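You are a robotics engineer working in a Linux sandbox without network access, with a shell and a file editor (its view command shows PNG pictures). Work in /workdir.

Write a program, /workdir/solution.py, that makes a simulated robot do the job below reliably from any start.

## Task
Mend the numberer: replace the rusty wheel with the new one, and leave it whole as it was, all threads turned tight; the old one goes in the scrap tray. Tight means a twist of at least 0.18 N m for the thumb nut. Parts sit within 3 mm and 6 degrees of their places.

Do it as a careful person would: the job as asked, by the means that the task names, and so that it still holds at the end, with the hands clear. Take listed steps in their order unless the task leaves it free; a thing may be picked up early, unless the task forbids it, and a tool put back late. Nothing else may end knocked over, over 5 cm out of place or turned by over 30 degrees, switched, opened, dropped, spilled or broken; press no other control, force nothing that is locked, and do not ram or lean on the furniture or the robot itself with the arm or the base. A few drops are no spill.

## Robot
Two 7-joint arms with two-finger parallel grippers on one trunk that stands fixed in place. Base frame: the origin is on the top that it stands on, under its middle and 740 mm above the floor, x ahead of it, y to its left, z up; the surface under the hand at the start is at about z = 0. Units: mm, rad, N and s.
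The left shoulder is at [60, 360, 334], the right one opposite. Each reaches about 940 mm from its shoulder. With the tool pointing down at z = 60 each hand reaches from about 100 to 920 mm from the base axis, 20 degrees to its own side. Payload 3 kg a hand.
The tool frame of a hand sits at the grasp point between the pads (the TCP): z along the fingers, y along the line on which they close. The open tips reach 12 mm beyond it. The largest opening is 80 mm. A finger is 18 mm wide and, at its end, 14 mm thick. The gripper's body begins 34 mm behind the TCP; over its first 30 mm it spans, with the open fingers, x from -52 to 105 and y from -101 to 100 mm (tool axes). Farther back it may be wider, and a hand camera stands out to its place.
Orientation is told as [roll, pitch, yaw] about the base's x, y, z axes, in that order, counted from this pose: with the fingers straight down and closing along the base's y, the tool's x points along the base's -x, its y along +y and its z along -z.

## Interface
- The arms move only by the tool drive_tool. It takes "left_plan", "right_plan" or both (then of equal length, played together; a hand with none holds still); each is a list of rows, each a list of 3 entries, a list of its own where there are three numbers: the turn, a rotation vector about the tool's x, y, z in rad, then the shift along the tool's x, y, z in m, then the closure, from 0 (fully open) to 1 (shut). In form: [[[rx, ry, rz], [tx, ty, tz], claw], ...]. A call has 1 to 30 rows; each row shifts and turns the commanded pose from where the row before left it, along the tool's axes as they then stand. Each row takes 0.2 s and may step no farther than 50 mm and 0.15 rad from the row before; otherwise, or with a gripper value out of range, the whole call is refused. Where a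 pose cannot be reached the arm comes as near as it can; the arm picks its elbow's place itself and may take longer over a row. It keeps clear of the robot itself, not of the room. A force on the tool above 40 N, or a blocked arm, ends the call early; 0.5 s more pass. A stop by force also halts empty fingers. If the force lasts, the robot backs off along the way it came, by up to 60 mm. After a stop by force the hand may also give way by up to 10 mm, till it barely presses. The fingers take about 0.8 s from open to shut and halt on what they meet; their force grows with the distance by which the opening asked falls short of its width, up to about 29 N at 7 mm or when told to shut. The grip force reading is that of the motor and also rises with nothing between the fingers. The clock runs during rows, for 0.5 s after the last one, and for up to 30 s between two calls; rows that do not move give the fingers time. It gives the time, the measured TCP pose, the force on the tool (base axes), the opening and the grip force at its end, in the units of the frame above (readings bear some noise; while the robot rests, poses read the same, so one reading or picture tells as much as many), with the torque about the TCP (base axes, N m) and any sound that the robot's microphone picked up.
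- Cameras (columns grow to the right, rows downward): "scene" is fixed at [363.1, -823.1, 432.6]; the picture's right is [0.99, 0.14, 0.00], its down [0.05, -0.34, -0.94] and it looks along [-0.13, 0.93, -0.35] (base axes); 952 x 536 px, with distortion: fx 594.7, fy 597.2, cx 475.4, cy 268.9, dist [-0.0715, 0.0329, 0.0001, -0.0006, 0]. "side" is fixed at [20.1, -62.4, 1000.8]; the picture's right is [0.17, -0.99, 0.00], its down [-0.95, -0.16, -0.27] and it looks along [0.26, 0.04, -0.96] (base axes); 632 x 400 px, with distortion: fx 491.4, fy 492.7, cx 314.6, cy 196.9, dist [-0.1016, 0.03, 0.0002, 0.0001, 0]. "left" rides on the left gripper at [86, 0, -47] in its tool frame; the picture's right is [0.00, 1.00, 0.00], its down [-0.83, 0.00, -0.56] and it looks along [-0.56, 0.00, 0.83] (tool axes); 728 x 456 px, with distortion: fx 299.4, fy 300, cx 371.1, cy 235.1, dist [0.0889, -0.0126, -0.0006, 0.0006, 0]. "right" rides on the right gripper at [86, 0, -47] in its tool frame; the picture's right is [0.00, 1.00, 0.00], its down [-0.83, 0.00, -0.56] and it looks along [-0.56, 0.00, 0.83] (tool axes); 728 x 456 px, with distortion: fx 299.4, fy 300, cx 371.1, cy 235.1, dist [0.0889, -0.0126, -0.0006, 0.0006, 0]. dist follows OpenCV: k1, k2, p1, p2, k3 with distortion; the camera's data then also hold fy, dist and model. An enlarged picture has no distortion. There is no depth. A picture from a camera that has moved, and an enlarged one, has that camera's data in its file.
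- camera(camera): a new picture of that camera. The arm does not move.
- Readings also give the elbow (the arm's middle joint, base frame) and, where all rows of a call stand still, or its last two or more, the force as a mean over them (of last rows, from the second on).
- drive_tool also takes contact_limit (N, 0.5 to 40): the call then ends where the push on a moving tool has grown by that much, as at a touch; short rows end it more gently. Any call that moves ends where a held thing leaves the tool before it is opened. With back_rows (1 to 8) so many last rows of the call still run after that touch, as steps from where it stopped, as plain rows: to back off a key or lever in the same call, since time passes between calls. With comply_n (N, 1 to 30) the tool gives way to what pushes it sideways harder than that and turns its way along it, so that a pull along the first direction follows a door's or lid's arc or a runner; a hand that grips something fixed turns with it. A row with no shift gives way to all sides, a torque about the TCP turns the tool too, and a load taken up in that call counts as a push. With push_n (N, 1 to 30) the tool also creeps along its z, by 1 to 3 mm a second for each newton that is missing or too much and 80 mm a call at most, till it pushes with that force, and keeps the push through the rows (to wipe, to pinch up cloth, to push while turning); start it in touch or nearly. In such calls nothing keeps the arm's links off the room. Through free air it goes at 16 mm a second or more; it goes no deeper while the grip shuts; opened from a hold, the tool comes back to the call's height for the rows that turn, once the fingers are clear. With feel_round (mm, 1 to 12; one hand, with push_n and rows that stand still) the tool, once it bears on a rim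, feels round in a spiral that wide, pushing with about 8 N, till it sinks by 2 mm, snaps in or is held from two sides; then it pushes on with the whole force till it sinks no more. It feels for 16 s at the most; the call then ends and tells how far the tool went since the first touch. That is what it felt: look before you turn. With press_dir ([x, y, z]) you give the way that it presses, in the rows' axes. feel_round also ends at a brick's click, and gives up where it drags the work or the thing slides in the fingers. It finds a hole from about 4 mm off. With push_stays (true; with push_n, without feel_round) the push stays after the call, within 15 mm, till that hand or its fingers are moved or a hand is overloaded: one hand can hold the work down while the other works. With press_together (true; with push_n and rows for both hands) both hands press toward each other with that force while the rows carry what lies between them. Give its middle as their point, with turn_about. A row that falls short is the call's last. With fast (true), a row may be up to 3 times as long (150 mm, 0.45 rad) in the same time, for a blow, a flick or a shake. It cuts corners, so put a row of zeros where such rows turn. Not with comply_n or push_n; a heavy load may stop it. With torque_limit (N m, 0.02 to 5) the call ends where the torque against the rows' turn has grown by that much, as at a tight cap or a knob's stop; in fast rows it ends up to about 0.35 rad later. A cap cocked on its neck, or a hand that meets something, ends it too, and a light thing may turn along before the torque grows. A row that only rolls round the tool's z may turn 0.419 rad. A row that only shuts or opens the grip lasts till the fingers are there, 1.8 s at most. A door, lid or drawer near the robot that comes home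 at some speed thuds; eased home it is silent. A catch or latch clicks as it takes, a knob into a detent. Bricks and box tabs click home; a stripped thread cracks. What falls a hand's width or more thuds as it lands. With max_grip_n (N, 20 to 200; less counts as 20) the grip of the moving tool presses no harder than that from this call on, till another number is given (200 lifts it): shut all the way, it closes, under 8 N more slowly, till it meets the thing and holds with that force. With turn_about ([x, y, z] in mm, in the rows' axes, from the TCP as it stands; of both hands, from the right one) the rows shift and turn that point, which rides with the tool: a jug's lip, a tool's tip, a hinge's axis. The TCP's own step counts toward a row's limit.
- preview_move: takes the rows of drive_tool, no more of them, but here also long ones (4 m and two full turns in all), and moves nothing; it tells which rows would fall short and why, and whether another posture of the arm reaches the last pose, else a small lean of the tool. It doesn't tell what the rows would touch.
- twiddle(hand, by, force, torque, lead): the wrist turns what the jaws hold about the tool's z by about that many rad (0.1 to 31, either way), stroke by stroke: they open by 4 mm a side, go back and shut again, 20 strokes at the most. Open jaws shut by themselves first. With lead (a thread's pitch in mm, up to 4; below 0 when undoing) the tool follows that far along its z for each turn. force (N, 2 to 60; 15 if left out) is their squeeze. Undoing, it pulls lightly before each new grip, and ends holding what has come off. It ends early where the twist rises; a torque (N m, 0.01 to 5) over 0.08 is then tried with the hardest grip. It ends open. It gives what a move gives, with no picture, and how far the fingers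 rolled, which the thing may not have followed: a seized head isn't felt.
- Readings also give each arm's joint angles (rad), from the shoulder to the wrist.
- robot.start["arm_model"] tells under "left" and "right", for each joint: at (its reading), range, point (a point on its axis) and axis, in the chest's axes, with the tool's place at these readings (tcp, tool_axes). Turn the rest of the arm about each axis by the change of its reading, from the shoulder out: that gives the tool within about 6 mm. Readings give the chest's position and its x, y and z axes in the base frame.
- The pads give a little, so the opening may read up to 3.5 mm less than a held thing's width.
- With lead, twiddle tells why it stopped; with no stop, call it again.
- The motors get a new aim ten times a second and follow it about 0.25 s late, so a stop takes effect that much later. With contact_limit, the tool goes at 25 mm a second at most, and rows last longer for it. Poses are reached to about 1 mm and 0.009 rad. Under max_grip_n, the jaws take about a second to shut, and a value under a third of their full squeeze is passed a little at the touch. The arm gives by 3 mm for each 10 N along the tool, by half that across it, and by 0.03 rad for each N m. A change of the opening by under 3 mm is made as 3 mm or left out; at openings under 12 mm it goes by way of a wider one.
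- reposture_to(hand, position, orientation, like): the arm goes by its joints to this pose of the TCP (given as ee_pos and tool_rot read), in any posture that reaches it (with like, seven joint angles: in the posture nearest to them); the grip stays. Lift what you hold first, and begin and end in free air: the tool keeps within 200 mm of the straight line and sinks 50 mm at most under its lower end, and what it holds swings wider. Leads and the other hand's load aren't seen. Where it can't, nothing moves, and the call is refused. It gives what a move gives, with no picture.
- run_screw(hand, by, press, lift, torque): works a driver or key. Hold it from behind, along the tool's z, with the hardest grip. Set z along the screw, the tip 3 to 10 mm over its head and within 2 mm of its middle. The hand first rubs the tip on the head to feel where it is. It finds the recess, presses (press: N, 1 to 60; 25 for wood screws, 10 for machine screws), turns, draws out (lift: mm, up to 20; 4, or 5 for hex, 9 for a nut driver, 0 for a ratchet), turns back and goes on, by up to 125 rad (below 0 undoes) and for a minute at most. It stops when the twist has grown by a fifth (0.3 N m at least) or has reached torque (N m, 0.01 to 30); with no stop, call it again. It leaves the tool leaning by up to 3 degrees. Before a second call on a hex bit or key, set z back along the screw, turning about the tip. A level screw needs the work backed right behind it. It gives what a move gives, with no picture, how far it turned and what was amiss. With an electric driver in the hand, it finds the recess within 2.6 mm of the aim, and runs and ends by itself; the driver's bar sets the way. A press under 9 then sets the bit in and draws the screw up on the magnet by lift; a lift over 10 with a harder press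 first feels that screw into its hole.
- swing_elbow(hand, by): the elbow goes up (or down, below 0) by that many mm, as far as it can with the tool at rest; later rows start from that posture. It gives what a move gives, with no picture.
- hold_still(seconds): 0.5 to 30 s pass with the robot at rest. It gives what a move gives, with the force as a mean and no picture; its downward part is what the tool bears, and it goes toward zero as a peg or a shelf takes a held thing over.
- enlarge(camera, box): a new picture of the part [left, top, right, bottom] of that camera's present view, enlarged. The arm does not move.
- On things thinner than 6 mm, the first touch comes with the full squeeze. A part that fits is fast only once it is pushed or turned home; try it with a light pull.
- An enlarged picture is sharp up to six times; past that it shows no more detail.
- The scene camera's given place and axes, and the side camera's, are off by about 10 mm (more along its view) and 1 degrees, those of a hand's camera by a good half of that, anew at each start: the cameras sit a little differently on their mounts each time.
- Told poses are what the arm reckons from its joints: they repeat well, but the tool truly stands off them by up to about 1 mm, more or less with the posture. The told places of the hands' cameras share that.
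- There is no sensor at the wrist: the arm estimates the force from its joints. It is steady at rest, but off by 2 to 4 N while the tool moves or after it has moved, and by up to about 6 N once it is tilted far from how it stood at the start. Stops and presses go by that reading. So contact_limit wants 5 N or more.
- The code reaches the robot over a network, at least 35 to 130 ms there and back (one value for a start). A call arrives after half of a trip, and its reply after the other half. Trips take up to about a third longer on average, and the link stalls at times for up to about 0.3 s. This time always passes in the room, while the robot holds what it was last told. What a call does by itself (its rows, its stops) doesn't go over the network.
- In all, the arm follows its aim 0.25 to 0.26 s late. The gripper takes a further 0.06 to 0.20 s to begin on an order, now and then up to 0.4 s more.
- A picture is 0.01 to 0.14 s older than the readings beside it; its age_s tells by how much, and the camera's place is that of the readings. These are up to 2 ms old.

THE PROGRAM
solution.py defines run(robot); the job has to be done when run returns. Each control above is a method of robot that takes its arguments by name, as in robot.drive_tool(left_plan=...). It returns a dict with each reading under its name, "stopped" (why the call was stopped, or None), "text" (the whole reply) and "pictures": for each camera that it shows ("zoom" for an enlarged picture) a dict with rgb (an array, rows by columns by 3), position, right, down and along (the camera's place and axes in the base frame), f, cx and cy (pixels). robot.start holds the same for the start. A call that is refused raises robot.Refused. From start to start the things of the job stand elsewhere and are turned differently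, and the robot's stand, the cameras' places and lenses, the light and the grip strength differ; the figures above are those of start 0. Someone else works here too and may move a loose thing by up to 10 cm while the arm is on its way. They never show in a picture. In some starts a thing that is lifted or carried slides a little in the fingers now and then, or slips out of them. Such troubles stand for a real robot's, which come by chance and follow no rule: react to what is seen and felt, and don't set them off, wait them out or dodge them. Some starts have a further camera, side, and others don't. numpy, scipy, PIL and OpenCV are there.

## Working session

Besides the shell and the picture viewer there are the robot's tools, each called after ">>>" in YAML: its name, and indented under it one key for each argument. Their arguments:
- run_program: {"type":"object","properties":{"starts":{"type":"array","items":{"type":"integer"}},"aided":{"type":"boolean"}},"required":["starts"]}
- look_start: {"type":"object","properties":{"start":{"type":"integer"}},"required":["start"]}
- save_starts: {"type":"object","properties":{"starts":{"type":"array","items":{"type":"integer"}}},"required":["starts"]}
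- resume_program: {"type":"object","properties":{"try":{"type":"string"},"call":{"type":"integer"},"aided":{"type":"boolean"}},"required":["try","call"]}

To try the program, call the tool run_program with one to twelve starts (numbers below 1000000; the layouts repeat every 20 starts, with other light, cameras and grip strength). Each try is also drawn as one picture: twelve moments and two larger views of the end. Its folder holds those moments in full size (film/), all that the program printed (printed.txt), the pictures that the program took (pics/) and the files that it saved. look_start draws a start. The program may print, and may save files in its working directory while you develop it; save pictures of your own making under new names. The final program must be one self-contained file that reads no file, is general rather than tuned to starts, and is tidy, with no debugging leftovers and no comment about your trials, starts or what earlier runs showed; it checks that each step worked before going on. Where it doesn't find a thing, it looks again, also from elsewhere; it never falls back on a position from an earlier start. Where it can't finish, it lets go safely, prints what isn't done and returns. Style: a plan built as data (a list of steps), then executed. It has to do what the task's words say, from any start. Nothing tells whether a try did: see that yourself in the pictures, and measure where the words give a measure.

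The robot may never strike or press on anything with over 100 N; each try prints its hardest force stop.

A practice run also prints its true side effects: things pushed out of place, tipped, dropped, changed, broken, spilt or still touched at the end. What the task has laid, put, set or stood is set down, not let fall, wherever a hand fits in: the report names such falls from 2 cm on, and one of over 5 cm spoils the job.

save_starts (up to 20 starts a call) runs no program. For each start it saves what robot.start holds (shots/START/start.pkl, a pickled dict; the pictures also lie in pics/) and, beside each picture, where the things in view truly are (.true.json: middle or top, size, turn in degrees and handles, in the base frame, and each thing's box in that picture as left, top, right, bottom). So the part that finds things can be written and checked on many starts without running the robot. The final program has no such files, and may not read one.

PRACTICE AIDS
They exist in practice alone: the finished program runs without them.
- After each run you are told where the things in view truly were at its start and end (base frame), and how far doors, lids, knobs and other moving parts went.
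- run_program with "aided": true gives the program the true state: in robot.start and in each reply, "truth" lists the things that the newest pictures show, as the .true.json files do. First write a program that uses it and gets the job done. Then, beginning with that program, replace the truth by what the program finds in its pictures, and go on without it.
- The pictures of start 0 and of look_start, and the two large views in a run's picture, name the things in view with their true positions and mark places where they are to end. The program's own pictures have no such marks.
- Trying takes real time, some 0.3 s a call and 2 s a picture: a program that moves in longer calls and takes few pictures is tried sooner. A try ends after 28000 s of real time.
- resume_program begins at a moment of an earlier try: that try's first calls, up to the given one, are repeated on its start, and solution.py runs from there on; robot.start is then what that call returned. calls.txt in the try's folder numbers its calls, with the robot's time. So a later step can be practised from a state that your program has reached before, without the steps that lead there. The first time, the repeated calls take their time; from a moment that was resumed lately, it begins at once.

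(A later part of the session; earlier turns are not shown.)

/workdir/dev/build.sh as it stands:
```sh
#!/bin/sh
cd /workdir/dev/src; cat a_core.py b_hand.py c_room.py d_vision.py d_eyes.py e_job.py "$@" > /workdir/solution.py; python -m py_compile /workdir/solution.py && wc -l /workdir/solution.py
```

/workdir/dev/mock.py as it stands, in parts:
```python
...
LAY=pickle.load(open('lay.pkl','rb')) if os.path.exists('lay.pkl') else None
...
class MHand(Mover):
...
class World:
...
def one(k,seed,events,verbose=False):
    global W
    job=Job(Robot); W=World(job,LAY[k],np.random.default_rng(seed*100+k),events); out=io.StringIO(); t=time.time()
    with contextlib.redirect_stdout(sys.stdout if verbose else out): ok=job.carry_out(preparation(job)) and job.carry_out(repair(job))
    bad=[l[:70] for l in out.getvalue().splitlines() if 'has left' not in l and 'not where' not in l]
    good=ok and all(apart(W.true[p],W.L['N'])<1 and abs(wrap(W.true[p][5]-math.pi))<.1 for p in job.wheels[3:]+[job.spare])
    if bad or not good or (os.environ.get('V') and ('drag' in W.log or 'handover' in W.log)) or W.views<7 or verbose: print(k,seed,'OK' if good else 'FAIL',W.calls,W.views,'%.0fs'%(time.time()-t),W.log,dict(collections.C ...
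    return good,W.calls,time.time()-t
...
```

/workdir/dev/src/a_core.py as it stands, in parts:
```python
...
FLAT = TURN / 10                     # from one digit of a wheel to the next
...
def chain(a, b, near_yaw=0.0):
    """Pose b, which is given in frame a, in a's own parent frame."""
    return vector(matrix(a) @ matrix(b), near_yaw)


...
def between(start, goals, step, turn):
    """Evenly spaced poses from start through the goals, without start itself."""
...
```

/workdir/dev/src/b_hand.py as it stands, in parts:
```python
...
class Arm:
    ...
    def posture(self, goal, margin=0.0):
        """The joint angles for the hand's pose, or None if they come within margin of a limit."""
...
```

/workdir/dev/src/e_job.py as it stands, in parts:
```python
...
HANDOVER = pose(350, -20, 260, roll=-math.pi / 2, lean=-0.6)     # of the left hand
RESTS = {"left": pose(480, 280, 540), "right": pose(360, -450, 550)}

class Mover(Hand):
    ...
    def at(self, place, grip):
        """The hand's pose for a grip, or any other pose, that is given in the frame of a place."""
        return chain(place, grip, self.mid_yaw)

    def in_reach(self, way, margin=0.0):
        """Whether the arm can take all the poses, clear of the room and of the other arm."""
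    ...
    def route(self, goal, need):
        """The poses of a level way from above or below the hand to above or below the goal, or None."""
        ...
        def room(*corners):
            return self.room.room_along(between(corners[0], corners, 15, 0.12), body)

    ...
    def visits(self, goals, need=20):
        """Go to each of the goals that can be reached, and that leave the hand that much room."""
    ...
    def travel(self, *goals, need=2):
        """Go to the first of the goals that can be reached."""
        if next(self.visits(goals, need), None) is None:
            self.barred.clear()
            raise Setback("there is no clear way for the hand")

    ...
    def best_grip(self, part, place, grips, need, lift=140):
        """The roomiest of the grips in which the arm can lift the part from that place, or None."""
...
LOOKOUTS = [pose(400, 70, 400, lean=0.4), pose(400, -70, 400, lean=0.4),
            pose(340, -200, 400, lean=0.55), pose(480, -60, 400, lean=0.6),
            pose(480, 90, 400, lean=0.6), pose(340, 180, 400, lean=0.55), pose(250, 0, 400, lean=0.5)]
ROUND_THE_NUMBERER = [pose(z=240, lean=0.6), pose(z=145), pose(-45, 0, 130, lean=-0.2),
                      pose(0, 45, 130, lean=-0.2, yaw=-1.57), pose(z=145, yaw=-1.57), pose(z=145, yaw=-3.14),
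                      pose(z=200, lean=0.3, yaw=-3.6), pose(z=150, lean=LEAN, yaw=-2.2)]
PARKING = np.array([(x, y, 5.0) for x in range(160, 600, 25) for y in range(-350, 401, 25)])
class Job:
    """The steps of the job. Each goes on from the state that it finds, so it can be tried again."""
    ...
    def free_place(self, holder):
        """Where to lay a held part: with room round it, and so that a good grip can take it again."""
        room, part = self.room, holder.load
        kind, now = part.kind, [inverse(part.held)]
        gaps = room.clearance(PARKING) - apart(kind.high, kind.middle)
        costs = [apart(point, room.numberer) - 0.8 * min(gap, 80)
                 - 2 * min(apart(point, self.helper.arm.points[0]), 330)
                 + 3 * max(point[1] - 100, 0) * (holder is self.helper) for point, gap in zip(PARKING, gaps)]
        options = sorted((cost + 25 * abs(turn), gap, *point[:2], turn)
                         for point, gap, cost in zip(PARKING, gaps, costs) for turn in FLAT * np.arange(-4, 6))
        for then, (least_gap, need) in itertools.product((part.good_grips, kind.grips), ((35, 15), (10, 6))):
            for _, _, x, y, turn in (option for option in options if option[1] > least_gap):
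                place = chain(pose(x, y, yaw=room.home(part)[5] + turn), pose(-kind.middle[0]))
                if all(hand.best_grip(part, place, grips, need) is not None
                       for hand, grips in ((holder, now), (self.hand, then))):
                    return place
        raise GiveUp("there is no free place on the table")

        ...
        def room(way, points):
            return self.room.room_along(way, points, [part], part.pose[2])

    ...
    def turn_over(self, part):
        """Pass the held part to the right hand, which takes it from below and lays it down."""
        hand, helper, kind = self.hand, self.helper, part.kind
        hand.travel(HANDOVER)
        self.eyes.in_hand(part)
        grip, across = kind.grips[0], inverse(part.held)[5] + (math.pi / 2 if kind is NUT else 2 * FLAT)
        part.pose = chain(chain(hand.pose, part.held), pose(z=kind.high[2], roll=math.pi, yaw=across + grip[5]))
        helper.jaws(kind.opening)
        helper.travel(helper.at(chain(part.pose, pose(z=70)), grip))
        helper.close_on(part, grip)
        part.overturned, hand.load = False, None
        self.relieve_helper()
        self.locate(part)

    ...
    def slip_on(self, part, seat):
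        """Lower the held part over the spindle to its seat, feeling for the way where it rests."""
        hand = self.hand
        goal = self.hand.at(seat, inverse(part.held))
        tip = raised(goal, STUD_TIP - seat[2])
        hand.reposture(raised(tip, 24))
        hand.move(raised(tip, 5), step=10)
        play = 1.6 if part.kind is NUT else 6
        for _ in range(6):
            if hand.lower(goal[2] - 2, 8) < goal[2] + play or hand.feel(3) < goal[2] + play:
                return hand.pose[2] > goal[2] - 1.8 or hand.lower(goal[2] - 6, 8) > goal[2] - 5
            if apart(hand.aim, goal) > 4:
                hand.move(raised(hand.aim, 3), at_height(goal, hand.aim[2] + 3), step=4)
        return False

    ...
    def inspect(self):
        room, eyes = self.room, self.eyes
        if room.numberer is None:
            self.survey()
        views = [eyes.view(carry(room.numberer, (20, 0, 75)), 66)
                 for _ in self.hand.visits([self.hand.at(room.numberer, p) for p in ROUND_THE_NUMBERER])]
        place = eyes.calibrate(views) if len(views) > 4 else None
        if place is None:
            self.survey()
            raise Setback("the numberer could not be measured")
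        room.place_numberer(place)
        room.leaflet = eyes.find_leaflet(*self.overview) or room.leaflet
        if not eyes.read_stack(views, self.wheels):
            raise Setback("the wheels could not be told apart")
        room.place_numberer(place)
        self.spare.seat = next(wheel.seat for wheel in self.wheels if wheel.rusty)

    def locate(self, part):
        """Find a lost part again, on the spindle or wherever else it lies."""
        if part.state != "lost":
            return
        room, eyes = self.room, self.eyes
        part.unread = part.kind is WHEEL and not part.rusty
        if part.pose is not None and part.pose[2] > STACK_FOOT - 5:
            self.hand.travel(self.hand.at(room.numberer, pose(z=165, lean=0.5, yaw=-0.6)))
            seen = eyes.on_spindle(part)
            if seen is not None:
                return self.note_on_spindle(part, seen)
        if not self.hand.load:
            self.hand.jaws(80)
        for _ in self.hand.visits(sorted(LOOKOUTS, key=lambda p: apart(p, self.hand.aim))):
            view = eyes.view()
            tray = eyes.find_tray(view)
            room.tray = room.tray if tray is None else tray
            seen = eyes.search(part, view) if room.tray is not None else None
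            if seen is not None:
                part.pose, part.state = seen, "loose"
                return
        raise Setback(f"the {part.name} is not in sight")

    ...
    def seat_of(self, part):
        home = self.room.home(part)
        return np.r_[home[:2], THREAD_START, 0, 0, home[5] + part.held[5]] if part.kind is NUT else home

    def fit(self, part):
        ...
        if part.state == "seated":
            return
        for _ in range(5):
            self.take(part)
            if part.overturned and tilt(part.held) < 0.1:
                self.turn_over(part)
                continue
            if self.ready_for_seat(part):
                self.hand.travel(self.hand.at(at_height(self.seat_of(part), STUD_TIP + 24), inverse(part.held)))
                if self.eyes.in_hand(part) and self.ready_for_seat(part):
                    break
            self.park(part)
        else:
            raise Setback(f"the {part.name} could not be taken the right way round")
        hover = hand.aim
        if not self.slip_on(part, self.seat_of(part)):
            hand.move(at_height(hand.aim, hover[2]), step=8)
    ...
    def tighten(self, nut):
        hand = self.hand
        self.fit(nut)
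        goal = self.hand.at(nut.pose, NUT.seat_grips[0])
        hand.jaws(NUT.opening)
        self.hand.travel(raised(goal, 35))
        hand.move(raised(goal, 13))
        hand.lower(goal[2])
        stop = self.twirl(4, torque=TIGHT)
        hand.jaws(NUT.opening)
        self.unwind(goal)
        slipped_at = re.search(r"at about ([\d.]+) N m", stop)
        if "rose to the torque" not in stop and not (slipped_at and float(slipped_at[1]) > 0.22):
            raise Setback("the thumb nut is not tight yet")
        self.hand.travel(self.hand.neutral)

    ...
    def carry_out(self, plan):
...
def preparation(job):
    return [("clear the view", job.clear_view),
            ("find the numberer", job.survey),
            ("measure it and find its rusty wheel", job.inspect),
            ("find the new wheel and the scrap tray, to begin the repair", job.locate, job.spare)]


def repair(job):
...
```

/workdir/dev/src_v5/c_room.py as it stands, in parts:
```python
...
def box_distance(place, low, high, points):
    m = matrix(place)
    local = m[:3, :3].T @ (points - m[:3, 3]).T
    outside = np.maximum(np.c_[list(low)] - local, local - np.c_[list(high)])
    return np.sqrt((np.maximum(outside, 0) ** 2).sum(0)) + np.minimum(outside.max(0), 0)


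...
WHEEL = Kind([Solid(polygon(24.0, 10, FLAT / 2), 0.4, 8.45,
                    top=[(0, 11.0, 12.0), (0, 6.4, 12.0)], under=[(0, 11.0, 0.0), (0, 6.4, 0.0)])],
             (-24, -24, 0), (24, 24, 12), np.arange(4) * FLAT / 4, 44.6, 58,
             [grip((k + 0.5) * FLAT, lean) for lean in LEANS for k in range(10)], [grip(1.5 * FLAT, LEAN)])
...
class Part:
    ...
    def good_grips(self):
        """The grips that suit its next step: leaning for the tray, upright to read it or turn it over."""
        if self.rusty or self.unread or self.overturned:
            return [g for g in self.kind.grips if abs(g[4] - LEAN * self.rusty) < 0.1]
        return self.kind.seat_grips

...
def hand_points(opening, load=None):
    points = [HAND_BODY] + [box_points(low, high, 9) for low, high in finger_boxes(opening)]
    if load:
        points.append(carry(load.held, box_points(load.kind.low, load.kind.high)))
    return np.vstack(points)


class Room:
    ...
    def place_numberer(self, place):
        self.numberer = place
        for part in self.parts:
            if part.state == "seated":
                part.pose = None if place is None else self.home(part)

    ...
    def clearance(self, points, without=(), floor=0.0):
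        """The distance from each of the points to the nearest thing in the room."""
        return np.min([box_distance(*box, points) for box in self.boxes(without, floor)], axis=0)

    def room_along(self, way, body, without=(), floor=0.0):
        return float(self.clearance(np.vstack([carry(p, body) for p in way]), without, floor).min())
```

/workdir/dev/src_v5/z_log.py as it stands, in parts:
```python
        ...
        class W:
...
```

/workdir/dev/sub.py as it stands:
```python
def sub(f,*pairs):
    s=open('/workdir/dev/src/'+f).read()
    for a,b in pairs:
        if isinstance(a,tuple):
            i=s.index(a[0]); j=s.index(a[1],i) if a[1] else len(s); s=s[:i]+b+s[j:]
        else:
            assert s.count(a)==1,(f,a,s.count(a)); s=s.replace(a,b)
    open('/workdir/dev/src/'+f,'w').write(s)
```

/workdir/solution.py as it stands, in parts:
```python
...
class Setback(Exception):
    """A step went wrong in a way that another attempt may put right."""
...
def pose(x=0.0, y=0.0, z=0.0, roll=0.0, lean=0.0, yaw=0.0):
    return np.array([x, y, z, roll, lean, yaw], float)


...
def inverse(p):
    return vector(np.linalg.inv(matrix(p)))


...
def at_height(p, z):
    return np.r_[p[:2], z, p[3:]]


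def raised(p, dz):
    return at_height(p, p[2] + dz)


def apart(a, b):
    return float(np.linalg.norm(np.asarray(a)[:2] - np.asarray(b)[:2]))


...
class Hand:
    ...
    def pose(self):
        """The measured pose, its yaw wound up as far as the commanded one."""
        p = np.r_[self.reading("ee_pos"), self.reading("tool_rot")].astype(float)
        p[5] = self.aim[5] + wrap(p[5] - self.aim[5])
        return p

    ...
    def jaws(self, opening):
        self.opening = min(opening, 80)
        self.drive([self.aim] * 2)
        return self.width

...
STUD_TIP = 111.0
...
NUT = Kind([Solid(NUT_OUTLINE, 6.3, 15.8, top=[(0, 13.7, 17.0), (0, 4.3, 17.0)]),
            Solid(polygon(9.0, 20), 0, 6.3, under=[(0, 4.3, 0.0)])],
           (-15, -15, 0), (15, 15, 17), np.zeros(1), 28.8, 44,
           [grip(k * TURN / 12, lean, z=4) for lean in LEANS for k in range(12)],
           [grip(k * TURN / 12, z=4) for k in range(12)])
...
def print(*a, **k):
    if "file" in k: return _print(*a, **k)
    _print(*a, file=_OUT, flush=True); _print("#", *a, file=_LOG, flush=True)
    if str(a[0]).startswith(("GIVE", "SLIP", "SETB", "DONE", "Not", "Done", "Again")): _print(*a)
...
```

```bash
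cd /workdir/dev; python - <<'E'
from sub import sub
sub('e_job.py',
('''        goal = self.hand.at(seat, inverse(part.held))
        tip''','''        goal = hand.at(seat, inverse(part.held))
        tip'''),
('''                self.hand.travel(self.hand.at(at_height(self.seat_of(part), STUD_TIP + 24), inverse(part.held)))''',
 '''                hand.travel(hand.at(at_height(self.seat_of(part), STUD_TIP + 24), inverse(part.held)))'''),
('''        goal = self.hand.at(nut.pose, NUT.seat_grips[0])
        hand.jaws(NUT.opening)
        self.hand.travel(raised(goal, 35))''','''        goal = hand.at(nut.pose, NUT.seat_grips[0])
        hand.jaws(NUT.opening)
        hand.travel(raised(goal, 35))'''),
('''            raise Setback("the thumb nut is not tight yet")
        self.hand.travel(self.hand.neutral)''','''            raise Setback("the thumb nut is not tight yet")
        hand.travel(hand.neutral)'''),
('''        room, eyes = self.room, self.eyes
        part.unread =''','''        room, hand, eyes = self.room, self.hand, self.eyes
        part.unread ='''),
('self.hand.travel(self.hand.at(room.numberer, pose(z=165','hand.travel(hand.at(room.numberer, pose(z=165'),
('''        if not self.hand.load:
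            self.hand.jaws(80)
        for _ in self.hand.visits(sorted(LOOKOUTS, key=lambda p: apart(p, self.hand.aim))):''','''        if not hand.load:
            hand.jaws(80)
        for _ in hand.visits(sorted(LOOKOUTS, key=lambda p: apart(p, hand.aim))):'''),
('''        room, eyes = self.room, self.eyes
        if room.numberer is None:''','''        room, hand, eyes = self.room, self.hand, self.eyes
        if room.numberer is None:'''),
('for _ in self.hand.visits([self.hand.at(room.numberer, p) for p in ROUND_THE_NUMBERER])]','for _ in hand.visits([hand.at(room.numberer, p) for p in ROUND_THE_NUMBERER])]'),
)
E
./build.sh; awk 'length>120{print FILENAME": "FNR": "length}' ../solution.py; python -m pyflakes ../solution.py 2>&1 | head; python -m pycodestyle --max-line-length=120 ../solution.py 2>&1 | head
python - <<'E'
import re,ast,collections
s=open('/workdir/solution.py').read(); t=ast.parse(s)
names=collections.Counter(re.findall(r'[A-Za-z_]\w*',s))
for n in ast.walk(t):
    if isinstance(n,(ast.FunctionDef,ast.ClassDef)) and names[n.name]<2: print('unused def',n.name)
    if isinstance(n,ast.Name) and isinstance(n.ctx,ast.Store) and names[n.id]<2: print('unused',n.id)
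    if isinstance(n,ast.Attribute) and isinstance(n.ctx,ast.Store) and names[n.attr]<2: print('unused attr',n.attr)
for f in ast.walk(t):
    if isinstance(f,ast.FunctionDef):
        st={n.id for n in ast.walk(f) if isinstance(n,ast.Name) and isinstance(n.ctx,ast.Store)}|{a.arg for a in f.args.args}
        ld={n.id for n in ast.walk(f) if isinstance(n,ast.Name) and isinstance(n.ctx,ast.Load)}
        u=st-ld-{'_','self'}
        if u: print(f.name,u)
E
```

```text
1579 /workdir/solution.py
../solution.py: 942: 121
python3.13: No module named pyflakes
python3.13: No module named pycodestyle
unused def run
```

```bash
cd /workdir/dev; (OMP_NUM_THREADS=1 timeout 560 python mock.py 2 0 1 > m0.txt 2>&1 &) ; OMP_NUM_THREADS=1 timeout 560 python mock.py 2 1 2 > m1.txt 2>&1; sleep 5; cat m0.txt m1.txt
```

```text
mean [  1.   305.1    9.27] max [  1.   364.    39.34]
```

```bash
cd /workdir/dev; cat m0.txt m1.txt; pgrep -af mock.py; sed -n 942p ../solution.py; grep -n "Blocked\|take_stock\|look_down_at" ../solution.py
```

```text
mean [  1.   305.1    9.27] max [  1.   364.    39.34]
        place, share = self.fit(self.close_up(part, place, radius), part, place, np.arange(-4, 5) * 0.04, radius, spread)
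29:class Blocked(Setback):
1069:    def look_down_at(self, place):
1098:            raise Blocked(f"the fingers met something above the {part.name}")
1121:            raise Blocked(f"something lies under the {self.load.name}")
1396:        self.hand.look_down_at(before)
1518:    def take_stock(self):
1522:                self.hand.look_down_at(part.pose)
1533:                    if isinstance(troubles[-1], Blocked):
1534:                        self.take_stock()
```

```bash
cd /workdir/dev; wc -c m0.txt m1.txt; ls -l --time-style=full-iso m0.txt m1.txt; cat > t46.py <<'E'
from mock import *
import faulthandler
seed=int(sys.argv[1])
for k in range(int(sys.argv[2]),20,2):
    faulthandler.dump_traceback_later(100,exit=True)
    print(k,one(k,seed,2),flush=True)
E
for s in 0 1; do if [ ! -s m$s.txt ]; then (OMP_NUM_THREADS=1 timeout 400 python t46.py $s 0 > o1.txt 2>&1 &); OMP_NUM_THREADS=1 timeout 400 python t46.py $s 1 > o2.txt 2>&1; fi; done; while pgrep -f t46.py >/dev/null; do sleep 2; done; cat o1.txt o2.txt
```

```text
55 m0.txt
 0 m1.txt
55 total
-rw-r--r-- 1 agent agent 55 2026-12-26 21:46:23.532600226 +0000 m0.txt
-rw-r--r-- 1 agent agent  0 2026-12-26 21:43:16.960592357 +0000 m1.txt
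0 (True, 321, 12.200258016586304)
2 (True, 254, 4.301824569702148)
4 (True, 250, 6.301696538925171)
Timeout (0:01:40)!
Thread 0x00007f956b149780 (most recent call first):
  File "c_room", line 79 in box_distance
  File "c_room", line 247 in clearance
  File "c_room", line 250 in room_along
  File "e_job", line 97 in best_grip
  File "e_job", line 174 in <genexpr>
  File "e_job", line 174 in free_place
  File "e_job", line 300 in relieve_helper
  File "e_job", line 516 in back_off
  File "e_job", line 539 in attempt
  File "e_job", line 553 in carry_out
  File "/workdir/dev/mock.py", line 84 in one
  File "/workdir/dev/t46.py", line 6 in <module>
1 (True, 269, 5.755481004714966)
3 (True, 295, 12.515872716903687)
5 (True, 375, 9.190301656723022)
7 (True, 264, 6.831604242324829)
9 (True, 271, 4.145587205886841)
11 (True, 245, 2.4998762607574463)
13 (True, 323, 4.883480548858643)
15 (True, 281, 3.1509268283843994)
17 (True, 258, 2.3814873695373535)
19 (True, 375, 26.92283344268799)
```

```bash
cd /workdir/dev; cat > t47.py <<'E'
from mock import *
import mock
fp=Job.free_place; n=[0]
def f(self,holder):
    p=holder.load
    if holder is self.helper:
        n[0]+=1
        print('helper place',p.name,'held',inverse(p.held).round(2),'aim',holder.aim.round(2),'left',self.hand.aim.round(2),'barred',holder.barred,mock.W.log,flush=True)
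    t=time.time(); r=fp(self,holder)
    if holder is self.helper:
        print('  ->',r.round(2),'%.1fs'%(time.time()-t),flush=True)
        if n[0]>=3: 
            g=holder.at(r,inverse(p.held)); g=raised(g,45); body=hand_points(holder.width,holder.load)
            print('goal',g.round(2),holder.in_reach([g],0.08),self.room.room_along([g],body), self.room.room_along([holder.aim],body))
            for z in (70,110,150,200,260,330,400):
                a,b=at_height(holder.aim,z),at_height(g,z); way=between(a,[b],80,.4)
                print(z,holder.in_reach([a]),[int(holder.in_reach([q])) for q in way],[int(holder.arm.posture(q) is not None) for q in way],round(self.room.room_along(between(a,[b],15,.12),body)))
            sys.exit()
    return r
Job.free_place=f
one(6,1,2,True)
E
OMP_NUM_THREADS=1 timeout 400 python t47.py
```

```text
Again, as the wheel 4 has left the fingers.
helper place wheel 4 held [-0.   -0.   13.8   0.    0.    0.31] aim [350.   -35.6  260.     1.57   0.66   0.  ] left [480. 280. 540.   0.   0.   0.] barred [] [('slip', 'wheel 4', [381.2, 187.6, 5.6]), 'handover']
  -> [410.   250.     0.     0.     0.     2.51] 51.4s
Again, as there is no clear way for the hand.
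helper place wheel 4 held [-0.   -0.   13.8   0.    0.    0.31] aim [350.   -35.6  260.     1.57   0.66   0.  ] left [480. 280. 540.   0.   0.   0.] barred [] [('slip', 'wheel 4', [381.2, 187.6, 5.6]), 'handover']
  -> [410.   250.     0.     0.     0.     2.51] 51.9s
Again, as there is no clear way for the hand.
helper place wheel 4 held [-0.   -0.   13.8   0.    0.    0.31] aim [350.   -35.6  260.     1.57   0.66   0.  ] left [480. 280. 540.   0.   0.   0.] barred [] [('slip', 'wheel 4', [381.2, 187.6, 5.6]), 'handover']
  -> [410.   250.     0.     0.     0.     2.51] 51.4s
goal [410.   250.    58.8    0.     0.     2.83] True 19.443290557138482 55.608205708830184
70 True [1, 1, 1, 1, 1, 1, 1, 1, 1] [1, 1, 1, 1, 1, 1, 1, 1, 1] -74
110 True [1, 1, 1, 1, 1, 1, 1, 1, 1] [1, 1, 1, 1, 1, 1, 1, 1, 1] -51
150 True [1, 1, 1, 1, 1, 1, 1, 1, 1] [1, 1, 1, 1, 1, 1, 1, 1, 1] -27
200 True [1, 1, 1, 1, 1, 1, 0, 0, 0] [1, 1, 1, 1, 1, 1, 1, 1, 1] 0
260 True [1, 1, 1, 1, 1, 0, 0, 0, 0] [1, 1, 1, 1, 1, 1, 1, 1, 1] 0
330 True [1, 1, 1, 1, 0, 0, 0, 0, 0] [1, 1, 1, 1, 1, 1, 1, 1, 1] 0
400 True [1, 1, 1, 1, 0, 0, 0, 0, 0] [1, 1, 1, 1, 1, 1, 1, 1, 1] 0
```

```bash
cd /workdir/dev; cat > t48.py <<'E'
from mock import *
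import mock
fp=Job.free_place
def f(self,holder):
    p=holder.load
    if holder is not self.helper: return fp(self,holder)
    room=self.room; print('N',room.numberer,'leaf',room.leaflet,'tray',room.tray,[(q.name,q.pose.round()[:2]) for q in room.parts if q.state=='loose'],p.unread,p.overturned)
    gaps=dict(zip(map(tuple,PARKING[:,:2]),room.clearance(PARKING)-apart(p.kind.high,p.kind.middle)))
    for x in range(585,159,-25):
        row=''
        for y in range(400,-351,-25):
            if gaps[x,y]<10: row+=' #'; continue
            H=L=0
            for turn in FLAT*np.arange(-4,6,2):
                place=pose(x,y,yaw=turn)
                H=H or holder.best_grip(p,place,[inverse(p.held)],15) is not None
            L=self.hand.best_grip(p,place,p.good_grips[:5],15) is not None or self.hand.best_grip(p,place,p.good_grips[5:],15) is not None
            row+=(' ' if gaps[x,y]>35 else '_')+'.RLB'[H+2*L]
        print(x,row)
    sys.exit()
Job.free_place=f
one(6,1,2,True)
E
OMP_NUM_THREADS=1 timeout 500 python t48.py
```

```text
Again, as the wheel 4 has left the fingers.
N [335. -75.   0.   0.   0.   0.] leaf (array([450.02,  86.92,   0.  ,   0.  ,  -1.05,   0.19]), (-8, np.float64(-391.09937792132814), -400), (310.0, np.float64(77.54580286500084), 0)) tray [266.   165.     0.     0.     0.    -1.87] [('wheel 5', array([ 435., -300.])), ('bridge', array([ 339., -225.])), ('thumb nut', array([ 235., -100.]))] True False
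585 _._._._._._._. # # # # # # # # # # # # # # # # # # # # # # #_.
560  . . . . . ._. # # # # # # # # # # # # # # # # # # # # # # #_.
535  . . . . . ._. # # # # # # # # # # # # # # # # # # # # # # #_.
510  . . . . . . ._. # # # # # # # # # # # # # # # # # # # # # #_.
485  . . . . R R ._. # # # # # # # # # # # # # # # # # # # # # #_.
460  . . . . R R ._. # # # # # # # # # # # # # # # # #_L # # # # #
435  . . . R R R R_. # # # # # # # # # # # # # # # # # # # # # # #
410  . . . R R R R_R_. # # # # #_. # # # # # # # # # # # # # # # #
385  . . R R R R_R_R_R_R_R_R_R_R_. # # # # # # # # # # # # # # #_L
360  . . R R R_R # # # # #_._R_R_R # # # # # # # # # # # # # #_L_L
335  . R R R R_R # # # # # # # #_R # # # # # # # # # # # # #_L L L
310  . R R R R_R # # # # # # # # # # # # # # # # # # # # # #_L L L
285  . . . R_R # # # # # # # # # # # # # # # # # # # # # #_L L L L
260  . . . ._. # # # # # # # # # #_. # # # # # # #_L_L_L_L L . . .
235  . . . ._. # # # # # # # # #_._._._. # # # # #_L L L L . . . .
210  . . . ._. # # # # # # # # #_. . ._. # # # # #_L L L . . . . .
185 _._._._._._._. # # # # # # #_. . . ._. # # #_L L L ._._._._._.
160  # # # # # # #_._._. # # #_. . . . . ._._._L L L L_. # # # # #
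```

```bash
cd /workdir/dev; python - <<'E'
from sub import sub
sub('e_job.py',
('''        grip, across = kind.grips[0], inverse(part.held)[5] + (math.pi / 2 if kind is NUT else 2 * FLAT)
''','''        grip = next(g for g in kind.grips if g[4] > HELPER_LEAN - 0.01)
        across = inverse(part.held)[5] + (math.pi / 2 if kind is NUT else 2 * FLAT)
'''),
('''RESTS = {''','''HELPER_LEAN = 0.35                   # lets the right hand lay a part down near its own shoulder
RESTS = {'''))
E
cat > t49.py <<'E'
from mock import *
import mock,signal
class TO(BaseException): pass
def h(*a): raise TO
signal.signal(signal.SIGALRM,h)
fp=Job.free_place; P=[]
def f(self,holder):
    t=time.time(); r=fp(self,holder)
    if holder is self.helper: P.append((*r[:2].round().astype(int).tolist(),round(time.time()-t)))
    return r
Job.free_place=f
def flip_run(k):
    job=Job(Robot); mock.W=W=World(job,LAY[k],np.random.default_rng(k),0); out=io.StringIO(); t=time.time(); P.clear(); ok=None
    signal.alarm(40)
    try:
      with contextlib.redirect_stdout(out):
        job.carry_out(preparation(job)); plan=repair(job)
        def over(): W.over|={job.nut,job.wheels[3]}
        plan.insert(4,('x',over)); ok=job.carry_out(plan)
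    except TO: ok='timeout'
    signal.alarm(0)
    print(k,ok,W.calls,'%.0fs'%(time.time()-t),P,out.getvalue()[:100].replace('\n','|'),flush=True)
mock.HELPER_LEAN=float(sys.argv[1])
for k in range(20): flip_run(k)
E
(OMP_NUM_THREADS=1 timeout 540 python t49.py 0 > o1.txt 2>&1 &); OMP_NUM_THREADS=1 timeout 540 python t49.py 0.35 > o2.txt 2>&1; while pgrep -f "t49.py 0" >/dev/null; do sleep 2; done; echo lean0; cat o1.txt; echo lean35; cat o2.txt
```

```text
lean0
0 timeout 215 40s [(535, 225, 2), (535, 225, 2), (535, 225, 3), (535, 225, 2), (535, 225, 2), (535, 225, 2), (535, 225, 2), (535, 225, 2), (535, 225, 2), (535, 225, 2), (535, 225, 2), (535, 225, 2), (535, 225, 2)] Again, as there is no clear way for the hand.|Again, as there is no clear way for the hand.|Again, a
1 timeout 232 40s [(335, 375, 6), (335, 375, 6), (335, 375, 6), (335, 375, 6), (335, 375, 6)] Again, as there is no clear way for the hand.|Again, as there is no clear way for the hand.|Again, a
2 timeout 226 40s [(335, 350, 5), (335, 350, 5), (335, 350, 5), (335, 350, 5), (335, 350, 5), (335, 350, 5), (335, 350, 5)] Again, as there is no clear way for the hand.|Again, as there is no clear way for the hand.|Again, a
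3 True 409 12s [(360, 75, 0), (435, 50, 1)] 
4 timeout 226 40s [(410, 275, 4), (410, 275, 4), (410, 275, 4), (410, 275, 4), (410, 275, 4), (410, 275, 4)] Again, as there is no clear way for the hand.|Again, as there is no clear way for the hand.|Again, a
5 True 389 8s [(360, 100, 0), (435, 50, 2)] 
6 timeout 220 40s [(410, 275, 2), (410, 275, 2), (410, 275, 2), (410, 275, 2), (410, 275, 2), (410, 275, 2), (410, 275, 2), (410, 275, 2), (410, 275, 2), (410, 275, 2), (410, 275, 2), (410, 275, 2), (410, 275, 2)] Again, as there is no clear way for the hand.|Again, as there is no clear way for the hand.|Again, a
7 timeout 223 40s [(460, 175, 2), (460, 175, 2), (460, 175, 2), (460, 175, 2), (460, 175, 2), (460, 175, 2), (460, 175, 2), (460, 175, 2), (460, 175, 2), (460, 175, 3), (460, 175, 3), (460, 175, 3)] Again, as there is no clear way for the hand.|Again, as there is no clear way for the hand.|Again, a
8 True 395 14s [(360, 125, 1), (410, 25, 2)] 
9 timeout 218 40s [(435, 300, 5), (435, 300, 5), (435, 300, 5), (435, 300, 4), (435, 300, 4), (435, 300, 4), (435, 300, 5)] Again, as there is no clear way for the hand.|Again, as there is no clear way for the hand.|Again, a
10 timeout 238 40s [(485, 200, 4), (485, 200, 4), (485, 200, 4), (485, 200, 4), (485, 200, 4), (485, 200, 4), (485, 200, 4)] Again, as there is no clear way for the hand.|Again, as there is no clear way for the hand.|Again, a
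11 True 397 16s [(335, 125, 0), (510, -250, 10)] 
12 timeout 394 40s [(260, 225, 9)] 
13 True 397 8s [(360, 100, 0), (435, 50, 2)] 
14 True 406 11s [(460, 175, 5), (485, 100, 1)] 
15 True 383 10s [(485, 175, 5), (485, -150, 1)] 
16 True 404 10s [(260, 125, 2), (485, -150, 2)] 
17 True 398 9s [(410, 125, 1), (485, 100, 2)] 
18 True 393 10s [(485, 175, 5), (460, 75, 1)] 
19 False 247 39s [(485, 300, 2), (485, 300, 2), (485, 300, 2), (485, 300, 2), (485, 300, 2), (485, 300, 2), (485, 300, 2), (485, 300, 2), (485, 300, 2), (485, 300, 2), (485, 300, 2), (485, 300, 2), (485, 300, 2), (485, 300, 2)] Again, as there is no clear way for the hand.|Again, as there is no clear way for the hand.|Again, a
lean35
0 False 215 37s [(560, 200, 2), (560, 200, 2), (560, 200, 2), (560, 200, 2), (560, 200, 2), (560, 200, 2), (560, 200, 2), (560, 200, 2), (560, 200, 2), (560, 200, 2), (560, 200, 2), (560, 200, 2), (560, 200, 2), (560, 200, 2)] Again, as there is no clear way for the hand.|Again, as there is no clear way for the hand.|Again, a
1 True 428 18s [(210, 200, 4), (360, -225, 0)] 
2 True 407 10s [(385, -325, 2), (360, -225, 0)] 
3 True 407 11s [(335, 100, 0), (385, -225, 0)] 
4 True 410 13s [(210, 25, 1), (360, -225, 0)] 
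5 True 385 7s [(360, 100, 0), (385, -225, 1)] 
6 True 400 9s [(285, -300, 2), (360, -225, 0)] 
7 True 402 16s [(335, -325, 2), (360, -225, 0)] 
8 True 395 11s [(385, 75, 0), (360, -225, 1)] 
9 True 396 6s [(435, -250, 1), (385, -225, 0)] 
10 True 425 13s [(160, 75, 2), (360, -225, 0)] 
11 True 423 14s [(260, 125, 1), (385, -175, 1)] 
12 True 453 17s [(235, 250, 2), (335, -175, 0)] 
13 True 391 6s [(385, -225, 0), (385, -225, 0)] 
14 True 390 6s [(485, 125, 0), (385, -175, 1)] 
15 True 380 5s [(510, 125, 1), (385, -175, 1)] 
16 True 380 6s [(335, -175, 0), (385, -175, 1)] 
17 True 393 7s [(410, 125, 1), (385, -175, 1)] 
18 True 385 4s [(385, -250, 0), (385, -225, 1)] 
19 False 369 11s [] Again, as there is no clear way for the hand.|Again, as there is no clear way for the hand.|Again, a
```

```bash
cd /workdir/dev; python - <<'E'
from sub import sub
sub('e_job.py',
('''        kind, now = part.kind, [inverse(part.held)]
''','''        kind, now = part.kind, inverse(part.held)
'''),
('''                if all(hand.best_grip(part, place, grips, need) is not None
                       for hand, grips in ((holder, now), (self.hand, then))):
                    return place
''','''                if (holder.best_grip(part, place, [now], need) is not None
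                        and self.hand.best_grip(part, place, then, need) is not None
                        and holder.route(raised(holder.at(place, now), 45), 2) is not None):
                    return place
'''))
E
sed -i 's/signal.alarm(40)/signal.alarm(60)/' t49.py
(OMP_NUM_THREADS=1 timeout 560 python t49.py 0.5 > o1.txt 2>&1 &); OMP_NUM_THREADS=1 timeout 560 python t49.py 0.35 > o2.txt 2>&1; while pgrep -f "t49.py 0" >/dev/null; do sleep 2; done; echo lean50; cut -c1-150 o1.txt; echo lean35; cut -c1-150 o2.txt
```

```text
lean50
0 True 405 12s [(260, -275, 1), (360, -200, 1)] 
1 True 422 12s [(185, 0, 1), (360, -225, 0)] 
2 True 415 10s [(385, -325, 1), (360, -225, 1)] 
3 True 408 11s [(335, 100, 0), (385, -225, 0)] 
4 True 417 12s [(185, 0, 1), (360, -225, 0)] 
5 True 384 6s [(260, -100, 0), (385, -225, 0)] 
6 True 395 8s [(260, -250, 1), (360, -225, 0)] 
7 True 403 14s [(335, -325, 2), (360, -225, 0)] 
8 True 401 11s [(385, 75, 0), (360, -200, 1)] 
9 True 392 5s [(435, -250, 0), (385, -225, 0)] 
10 True 426 12s [(185, 0, 1), (360, -225, 0)] 
11 True 403 8s [(385, -275, 1), (385, -175, 0)] 
12 True 435 13s [(210, -200, 1), (310, -150, 1)] 
13 True 396 6s [(360, -225, 0), (385, -225, 0)] 
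14 True 395 6s [(385, -275, 0), (385, -175, 0)] 
15 True 383 5s [(385, -275, 1), (385, -175, 0)] 
16 True 384 6s [(360, -200, 0), (385, -175, 0)] 
17 True 396 7s [(385, -275, 1), (385, -175, 0)] 
18 True 385 4s [(360, -225, 0), (385, -225, 0)] 
19 False 369 11s [] Again, as there is no clear way for the hand.|Again, as there is no clear way for the hand.|Again, a
lean35
0 True 424 26s [(260, 350, 14), (360, -225, 1)] 
1 True 428 19s [(210, 200, 4), (360, -225, 0)] 
2 True 407 10s [(385, -325, 2), (360, -225, 0)] 
3 True 407 10s [(335, 100, 0), (385, -225, 1)] 
4 True 410 13s [(210, 25, 1), (360, -225, 0)] 
5 True 385 7s [(360, 100, 0), (385, -225, 1)] 
6 True 400 9s [(285, -300, 2), (360, -225, 0)] 
7 True 402 15s [(335, -325, 2), (360, -225, 0)] 
8 True 395 11s [(385, 75, 0), (360, -225, 1)] 
9 True 396 6s [(435, -250, 1), (385, -225, 1)] 
10 True 425 12s [(160, 75, 2), (360, -225, 0)] 
11 True 423 14s [(260, 125, 1), (385, -175, 1)] 
12 True 453 17s [(235, 250, 2), (335, -175, 0)] 
13 True 391 7s [(385, -225, 0), (385, -225, 1)] 
14 True 390 6s [(485, 125, 0), (385, -175, 1)] 
15 True 380 6s [(510, 125, 1), (385, -175, 1)] 
16 True 380 6s [(335, -175, 0), (385, -175, 1)] 
17 True 393 7s [(410, 125, 1), (385, -175, 1)] 
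18 True 385 4s [(385, -250, 0), (385, -225, 1)] 
19 False 369 9s [] Again, as there is no clear way for the hand.|Again, as there is no clear way for the hand.|Again, a
```

```bash
cd /workdir/dev; sed -i 's/^HELPER_LEAN = 0.35 /HELPER_LEAN = 0.5  /' src/e_job.py; cat > t50.py <<'E'
from mock import *
import mock,traceback
tr=MHand.travel
def f(s,*goals,need=2):
    try: return tr(s,*goals,need=need)
    except Setback:
        print([x.name for x in traceback.extract_stack()][-4:],s.side,'from',s.aim.round(2),'to',goals[0].round(2),len(goals))
        g=goals[0]; body=hand_points(s.width,s.load); R=s.room
        print('N',R.numberer,'leaf',R.leaflet,[(q.name,q.pose.round()[:2]) for q in R.parts if q.state=='loose'],W.log)
        print('goal ok',s.in_reach([g],.08),R.room_along([g],body),R.room_along([s.aim],body))
        for z in (70,110,150,200,260,330,400):
            a,b=at_height(s.aim,z),at_height(g,z); way=between(a,[b],80,.4)
            print(z,s.in_reach([a]),round(R.room_along(between(s.aim,[s.aim,a],15,.12),body)),[int(s.in_reach([q])) for q in way],[int(s.arm.posture(q) is not None) for q in way],round(R.room_along(between(a,[b],15,.12),body)))
        sys.exit()
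MHand.travel=f
k=19
job=Job(Robot); mock.W=W=World(job,LAY[k],np.random.default_rng(k),0)
job.carry_out(preparation(job)); plan=repair(job)
def over(): W.over|={job.nut,job.wheels[3]}
plan.insert(4,('x',over)); job.carry_out(plan)
E
OMP_NUM_THREADS=1 timeout 300 python t50.py
```

```text
['attempt', 'fit', 'turn_over', 'f'] right from [ 360. -450.  550.    0.    0.    0.] to [ 351.78 -107.92  258.63    1.92    0.57    0.6 ] 1
N [235.  25.   0.   0.   0.   0.] leaf (array([365.78, -42.01,   0.  ,  -0.  ,  -1.05,  -0.11]), (-8, np.float64(-228.4170099073298), -400), (310.0, np.float64(207.99799781654096), 0)) [('wheel 5', array([210., 225.])), ('bridge', array([ 239., -250.])), ('thumb nut', array([ 285., -150.]))] []
goal ok True -23.85687044780422 23.0
70 True 23 [1, 1, 1, 1, 0, 0] [1, 1, 1, 1, 1, 1] -93
110 True 23 [1, 1, 1, 1, 0, 0] [1, 1, 1, 1, 1, 1] -81
150 True 23 [1, 1, 1, 1, 0, 0] [1, 1, 1, 1, 1, 1] -68
200 True 23 [1, 1, 1, 1, 1, 0] [1, 1, 1, 1, 1, 1] -53
260 True 23 [1, 1, 1, 1, 1, 1] [1, 1, 1, 1, 1, 1] -23
330 True 23 [1, 1, 1, 1, 1, 1] [1, 1, 1, 1, 1, 1] 8
400 True 23 [1, 1, 1, 1, 1, 1] [1, 1, 1, 1, 1, 1] 29
```

```bash
cd /workdir/dev; cat > t51.py <<'E'
from mock import *
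for k in range(20):
    job=Job(Robot); R=job.room; R.place_numberer(LAY[k]['N']); R.leaflet=LAY[k]['leaflet']; R.tray=LAY[k]['tray']
    for p in (job.nut,job.bridge): p.state='lost'
    row=[]
    for dz in (0,40,80):
        H=raised(HANDOVER,dz); r=[round(R.room_along([H],hand_points(44)))]
        for kind in (WHEEL,NUT):
            held=inverse(kind.grips[0]); g=next(g for g in kind.grips if g[4]>.49); across=kind.grips[0][5]+(math.pi/2 if kind is NUT else 2*FLAT)
            P=chain(chain(H,held),pose(z=kind.high[2],roll=math.pi,yaw=across+g[5]))
            way=[job.helper.at(chain(P,pose(z=z)),g) for z in (70,0)]
            r+=[round(R.room_along(way,hand_points(58))),int(job.helper.in_reach(way,.15))]
        row.append(r+[int(job.hand.in_reach([H],.15))])
    print(k,row,round(float(box_distance(*R.leaflet,HANDOVER[None,:3])[0])))
E
OMP_NUM_THREADS=1 python t51.py
```

```text
0 [[117, 38, 1, 36, 1, 1], [143, 58, 1, 61, 1, 1], [163, 78, 1, 81, 1, 1]] 226
1 [[104, 33, 1, 29, 1, 1], [132, 70, 1, 60, 1, 1], [165, 108, 1, 98, 1, 1]] 266
2 [[104, 33, 1, 29, 1, 1], [132, 70, 1, 60, 1, 1], [161, 108, 1, 98, 1, 1]] 239
3 [[100, 29, 1, 33, 1, 1], [126, 66, 1, 63, 1, 1], [158, 105, 1, 96, 1, 1]] 312
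4 [[104, 33, 1, 29, 1, 1], [132, 70, 1, 60, 1, 1], [165, 108, 1, 98, 1, 1]] 242
5 [[100, 29, 1, 33, 1, 1], [126, 66, 1, 63, 1, 1], [158, 105, 1, 96, 1, 1]] 309
6 [[104, 33, 1, 29, 1, 1], [132, 70, 1, 60, 1, 1], [153, 108, 1, 98, 1, 1]] 233
7 [[104, 33, 1, 29, 1, 1], [132, 56, 1, 58, 1, 1], [165, 76, 1, 78, 1, 1]] 246
8 [[117, 41, 1, 36, 1, 1], [143, 78, 1, 69, 1, 1], [172, 102, 1, 105, 1, 1]] 238
9 [[100, 29, 1, 33, 1, 1], [126, 66, 1, 63, 1, 1], [158, 105, 1, 96, 1, 1]] 284
10 [[104, 29, 1, 29, 1, 1], [132, 49, 1, 51, 1, 1], [165, 69, 1, 71, 1, 1]] 264
11 [[64, 65, 1, 62, 1, 1], [100, 92, 1, 91, 1, 1], [139, 123, 1, 120, 1, 1]] 245
12 [[40, 34, 1, 35, 1, 1], [60, 54, 1, 55, 1, 1], [80, 74, 1, 75, 1, 1]] 163
13 [[100, 29, 1, 33, 1, 1], [126, 66, 1, 63, 1, 1], [158, 105, 1, 96, 1, 1]] 265
14 [[64, 65, 1, 62, 1, 1], [100, 92, 1, 91, 1, 1], [139, 113, 1, 115, 1, 1]] 297
15 [[64, 65, 1, 62, 1, 1], [100, 92, 1, 91, 1, 1], [139, 123, 1, 120, 1, 1]] 320
16 [[64, 65, 1, 62, 1, 1], [100, 92, 1, 91, 1, 1], [139, 123, 1, 120, 1, 1]] 305
17 [[64, 65, 1, 62, 1, 1], [100, 92, 1, 91, 1, 1], [139, 112, 1, 116, 1, 1]] 289
18 [[100, 29, 1, 33, 1, 1], [126, 66, 1, 63, 1, 1], [158, 105, 1, 96, 1, 1]] 319
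19 [[47, -45, 0, -40, 1, 1], [67, -24, 1, -24, 1, 1], [87, -16, 1, -12, 1, 1]] 146
```

```bash
cd /workdir/dev; cat > t52.py <<'E'
from mock import *
J=[]
for k in (19,12,0,10,11,3):
    job=Job(Robot); R=job.room; R.place_numberer(LAY[k]['N']); R.leaflet=LAY[k]['leaflet']; R.tray=LAY[k]['tray']
    for p in (job.nut,job.bridge): p.state='lost'
    J.append(job)
for x,y,z,lean,yaw in itertools.product((320,350),(-20,30),(270,300),(-0.6,),(0,-.2,-.4)):
    H=pose(x,y,z,roll=-math.pi/2,lean=lean,yaw=yaw); out=[]
    for job in J:
        R=job.room; r=[R.room_along([H],hand_points(44))]; ok=job.hand.in_reach([H],.15); ok2=True
        for kind in (WHEEL,NUT):
            held=inverse(kind.grips[0]); g=next(g for g in kind.grips if g[4]>.49); across=kind.grips[0][5]+(math.pi/2 if kind is NUT else 2*FLAT)
            P=chain(chain(H,held),pose(z=kind.high[2],roll=math.pi,yaw=across+g[5]))
            way=[job.helper.at(chain(P,pose(z=z)),g) for z in (70,0)]
            r+=[R.room_along(way,hand_points(58))]; ok2=ok2 and job.helper.in_reach(way,.15)
        out.append((round(r[0]),round(min(r[1:])),int(ok),int(ok2)))
    print(x,y,z,lean,yaw,out)
E
OMP_NUM_THREADS=1 python t52.py
```

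```text
320 -20 270 -0.6 0 [(78, -15, 1, 1), (70, 61, 1, 1), (113, 38, 1, 1), (107, 31, 1, 1), (75, 73, 1, 1), (107, 39, 1, 1)]
320 -20 270 -0.6 -0.2 [(65, 22, 1, 1), (47, 58, 1, 1), (108, 37, 1, 1), (102, 36, 1, 1), (70, 79, 1, 1), (99, 50, 1, 1)]
320 -20 270 -0.6 -0.4 [(46, 55, 1, 0), (31, 54, 1, 0), (103, 30, 1, 0), (96, 44, 1, 0), (67, 69, 1, 0), (92, 62, 1, 0)]
320 -20 300 -0.6 0 [(93, -15, 1, 1), (85, 79, 1, 1), (134, 66, 1, 1), (128, 58, 1, 1), (102, 92, 1, 1), (127, 67, 1, 1)]
320 -20 300 -0.6 -0.2 [(80, 32, 1, 1), (62, 84, 1, 1), (130, 62, 1, 1), (123, 61, 1, 1), (99, 101, 1, 1), (121, 73, 1, 1)]
320 -20 300 -0.6 -0.4 [(61, 70, 1, 0), (46, 75, 1, 0), (126, 57, 1, 0), (119, 67, 1, 0), (95, 75, 1, 0), (115, 75, 1, 0)]
320 30 270 -0.6 0 [(83, -27, 1, 1), (64, 38, 1, 1), (139, 21, 1, 1), (139, 13, 1, 1), (107, 39, 1, 1), (139, 24, 1, 1)]
320 30 270 -0.6 -0.2 [(70, 15, 1, 1), (48, 37, 1, 1), (139, 24, 1, 1), (137, 21, 1, 1), (99, 50, 1, 1), (137, 33, 1, 1)]
320 30 270 -0.6 -0.4 [(51, 60, 1, 0), (29, 30, 1, 0), (133, 14, 1, 0), (130, 26, 1, 0), (92, 62, 1, 0), (129, 49, 1, 0)]
320 30 300 -0.6 0 [(98, -12, 1, 1), (79, 66, 1, 1), (139, 45, 1, 1), (139, 38, 1, 1), (127, 67, 1, 1), (139, 50, 1, 1)]
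320 30 300 -0.6 -0.2 [(85, 30, 1, 1), (63, 62, 1, 1), (162, 47, 1, 1), (157, 41, 1, 1), (121, 73, 1, 1), (157, 57, 1, 1)]
320 30 300 -0.6 -0.4 [(66, 75, 1, 0), (41, 57, 1, 0), (147, 37, 1, 0), (151, 54, 1, 0), (115, 78, 1, 0), (149, 71, 1, 0)]
350 -20 270 -0.6 0 [(52, -40, 1, 1), (45, 39, 1, 1), (123, 43, 1, 1), (111, 34, 1, 1), (73, 69, 1, 1), (105, 38, 1, 1)]
350 -20 270 -0.6 -0.2 [(40, -2, 1, 1), (22, 64, 1, 1), (113, 38, 1, 1), (104, 31, 1, 1), (70, 71, 1, 1), (99, 41, 1, 1)]
350 -20 270 -0.6 -0.4 [(21, 29, 1, 1), (6, 57, 1, 1), (98, 37, 1, 1), (98, 30, 1, 1), (67, 75, 1, 1), (92, 46, 1, 1)]
350 -20 300 -0.6 0 [(67, -24, 1, 1), (60, 54, 1, 1), (143, 58, 1, 1), (132, 49, 1, 1), (100, 91, 1, 1), (126, 63, 1, 1)]
350 -20 300 -0.6 -0.2 [(55, 13, 1, 1), (37, 84, 1, 1), (128, 66, 1, 1), (127, 58, 1, 1), (98, 94, 1, 1), (121, 68, 1, 1)]
350 -20 300 -0.6 -0.4 [(36, 44, 1, 0), (21, 84, 1, 0), (113, 65, 1, 0), (122, 57, 1, 0), (96, 96, 1, 0), (115, 71, 1, 0)]
350 30 270 -0.6 0 [(57, -53, 1, 1), (38, 28, 1, 1), (132, 35, 1, 1), (141, 23, 1, 1), (105, 38, 1, 1), (141, 20, 1, 1)]
350 30 270 -0.6 -0.2 [(45, -10, 1, 1), (22, 38, 1, 1), (122, 22, 1, 1), (141, 14, 1, 1), (99, 41, 1, 1), (137, 25, 1, 1)]
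350 30 270 -0.6 -0.4 [(25, 34, 1, 1), (11, 37, 1, 1), (109, 22, 1, 1), (136, 15, 1, 1), (92, 46, 1, 1), (129, 30, 1, 1)]
350 30 300 -0.6 0 [(72, -36, 1, 1), (53, 43, 1, 1), (147, 57, 1, 1), (166, 45, 1, 1), (126, 63, 1, 1), (163, 39, 1, 1)]
350 30 300 -0.6 -0.2 [(60, 5, 1, 1), (37, 66, 1, 1), (137, 47, 1, 1), (162, 39, 1, 1), (121, 68, 1, 1), (156, 51, 1, 1)]
350 30 300 -0.6 -0.4 [(40, 49, 1, 1), (19, 65, 1, 1), (123, 45, 1, 1), (154, 38, 1, 1), (115, 71, 1, 1), (149, 57, 1, 1)]
```

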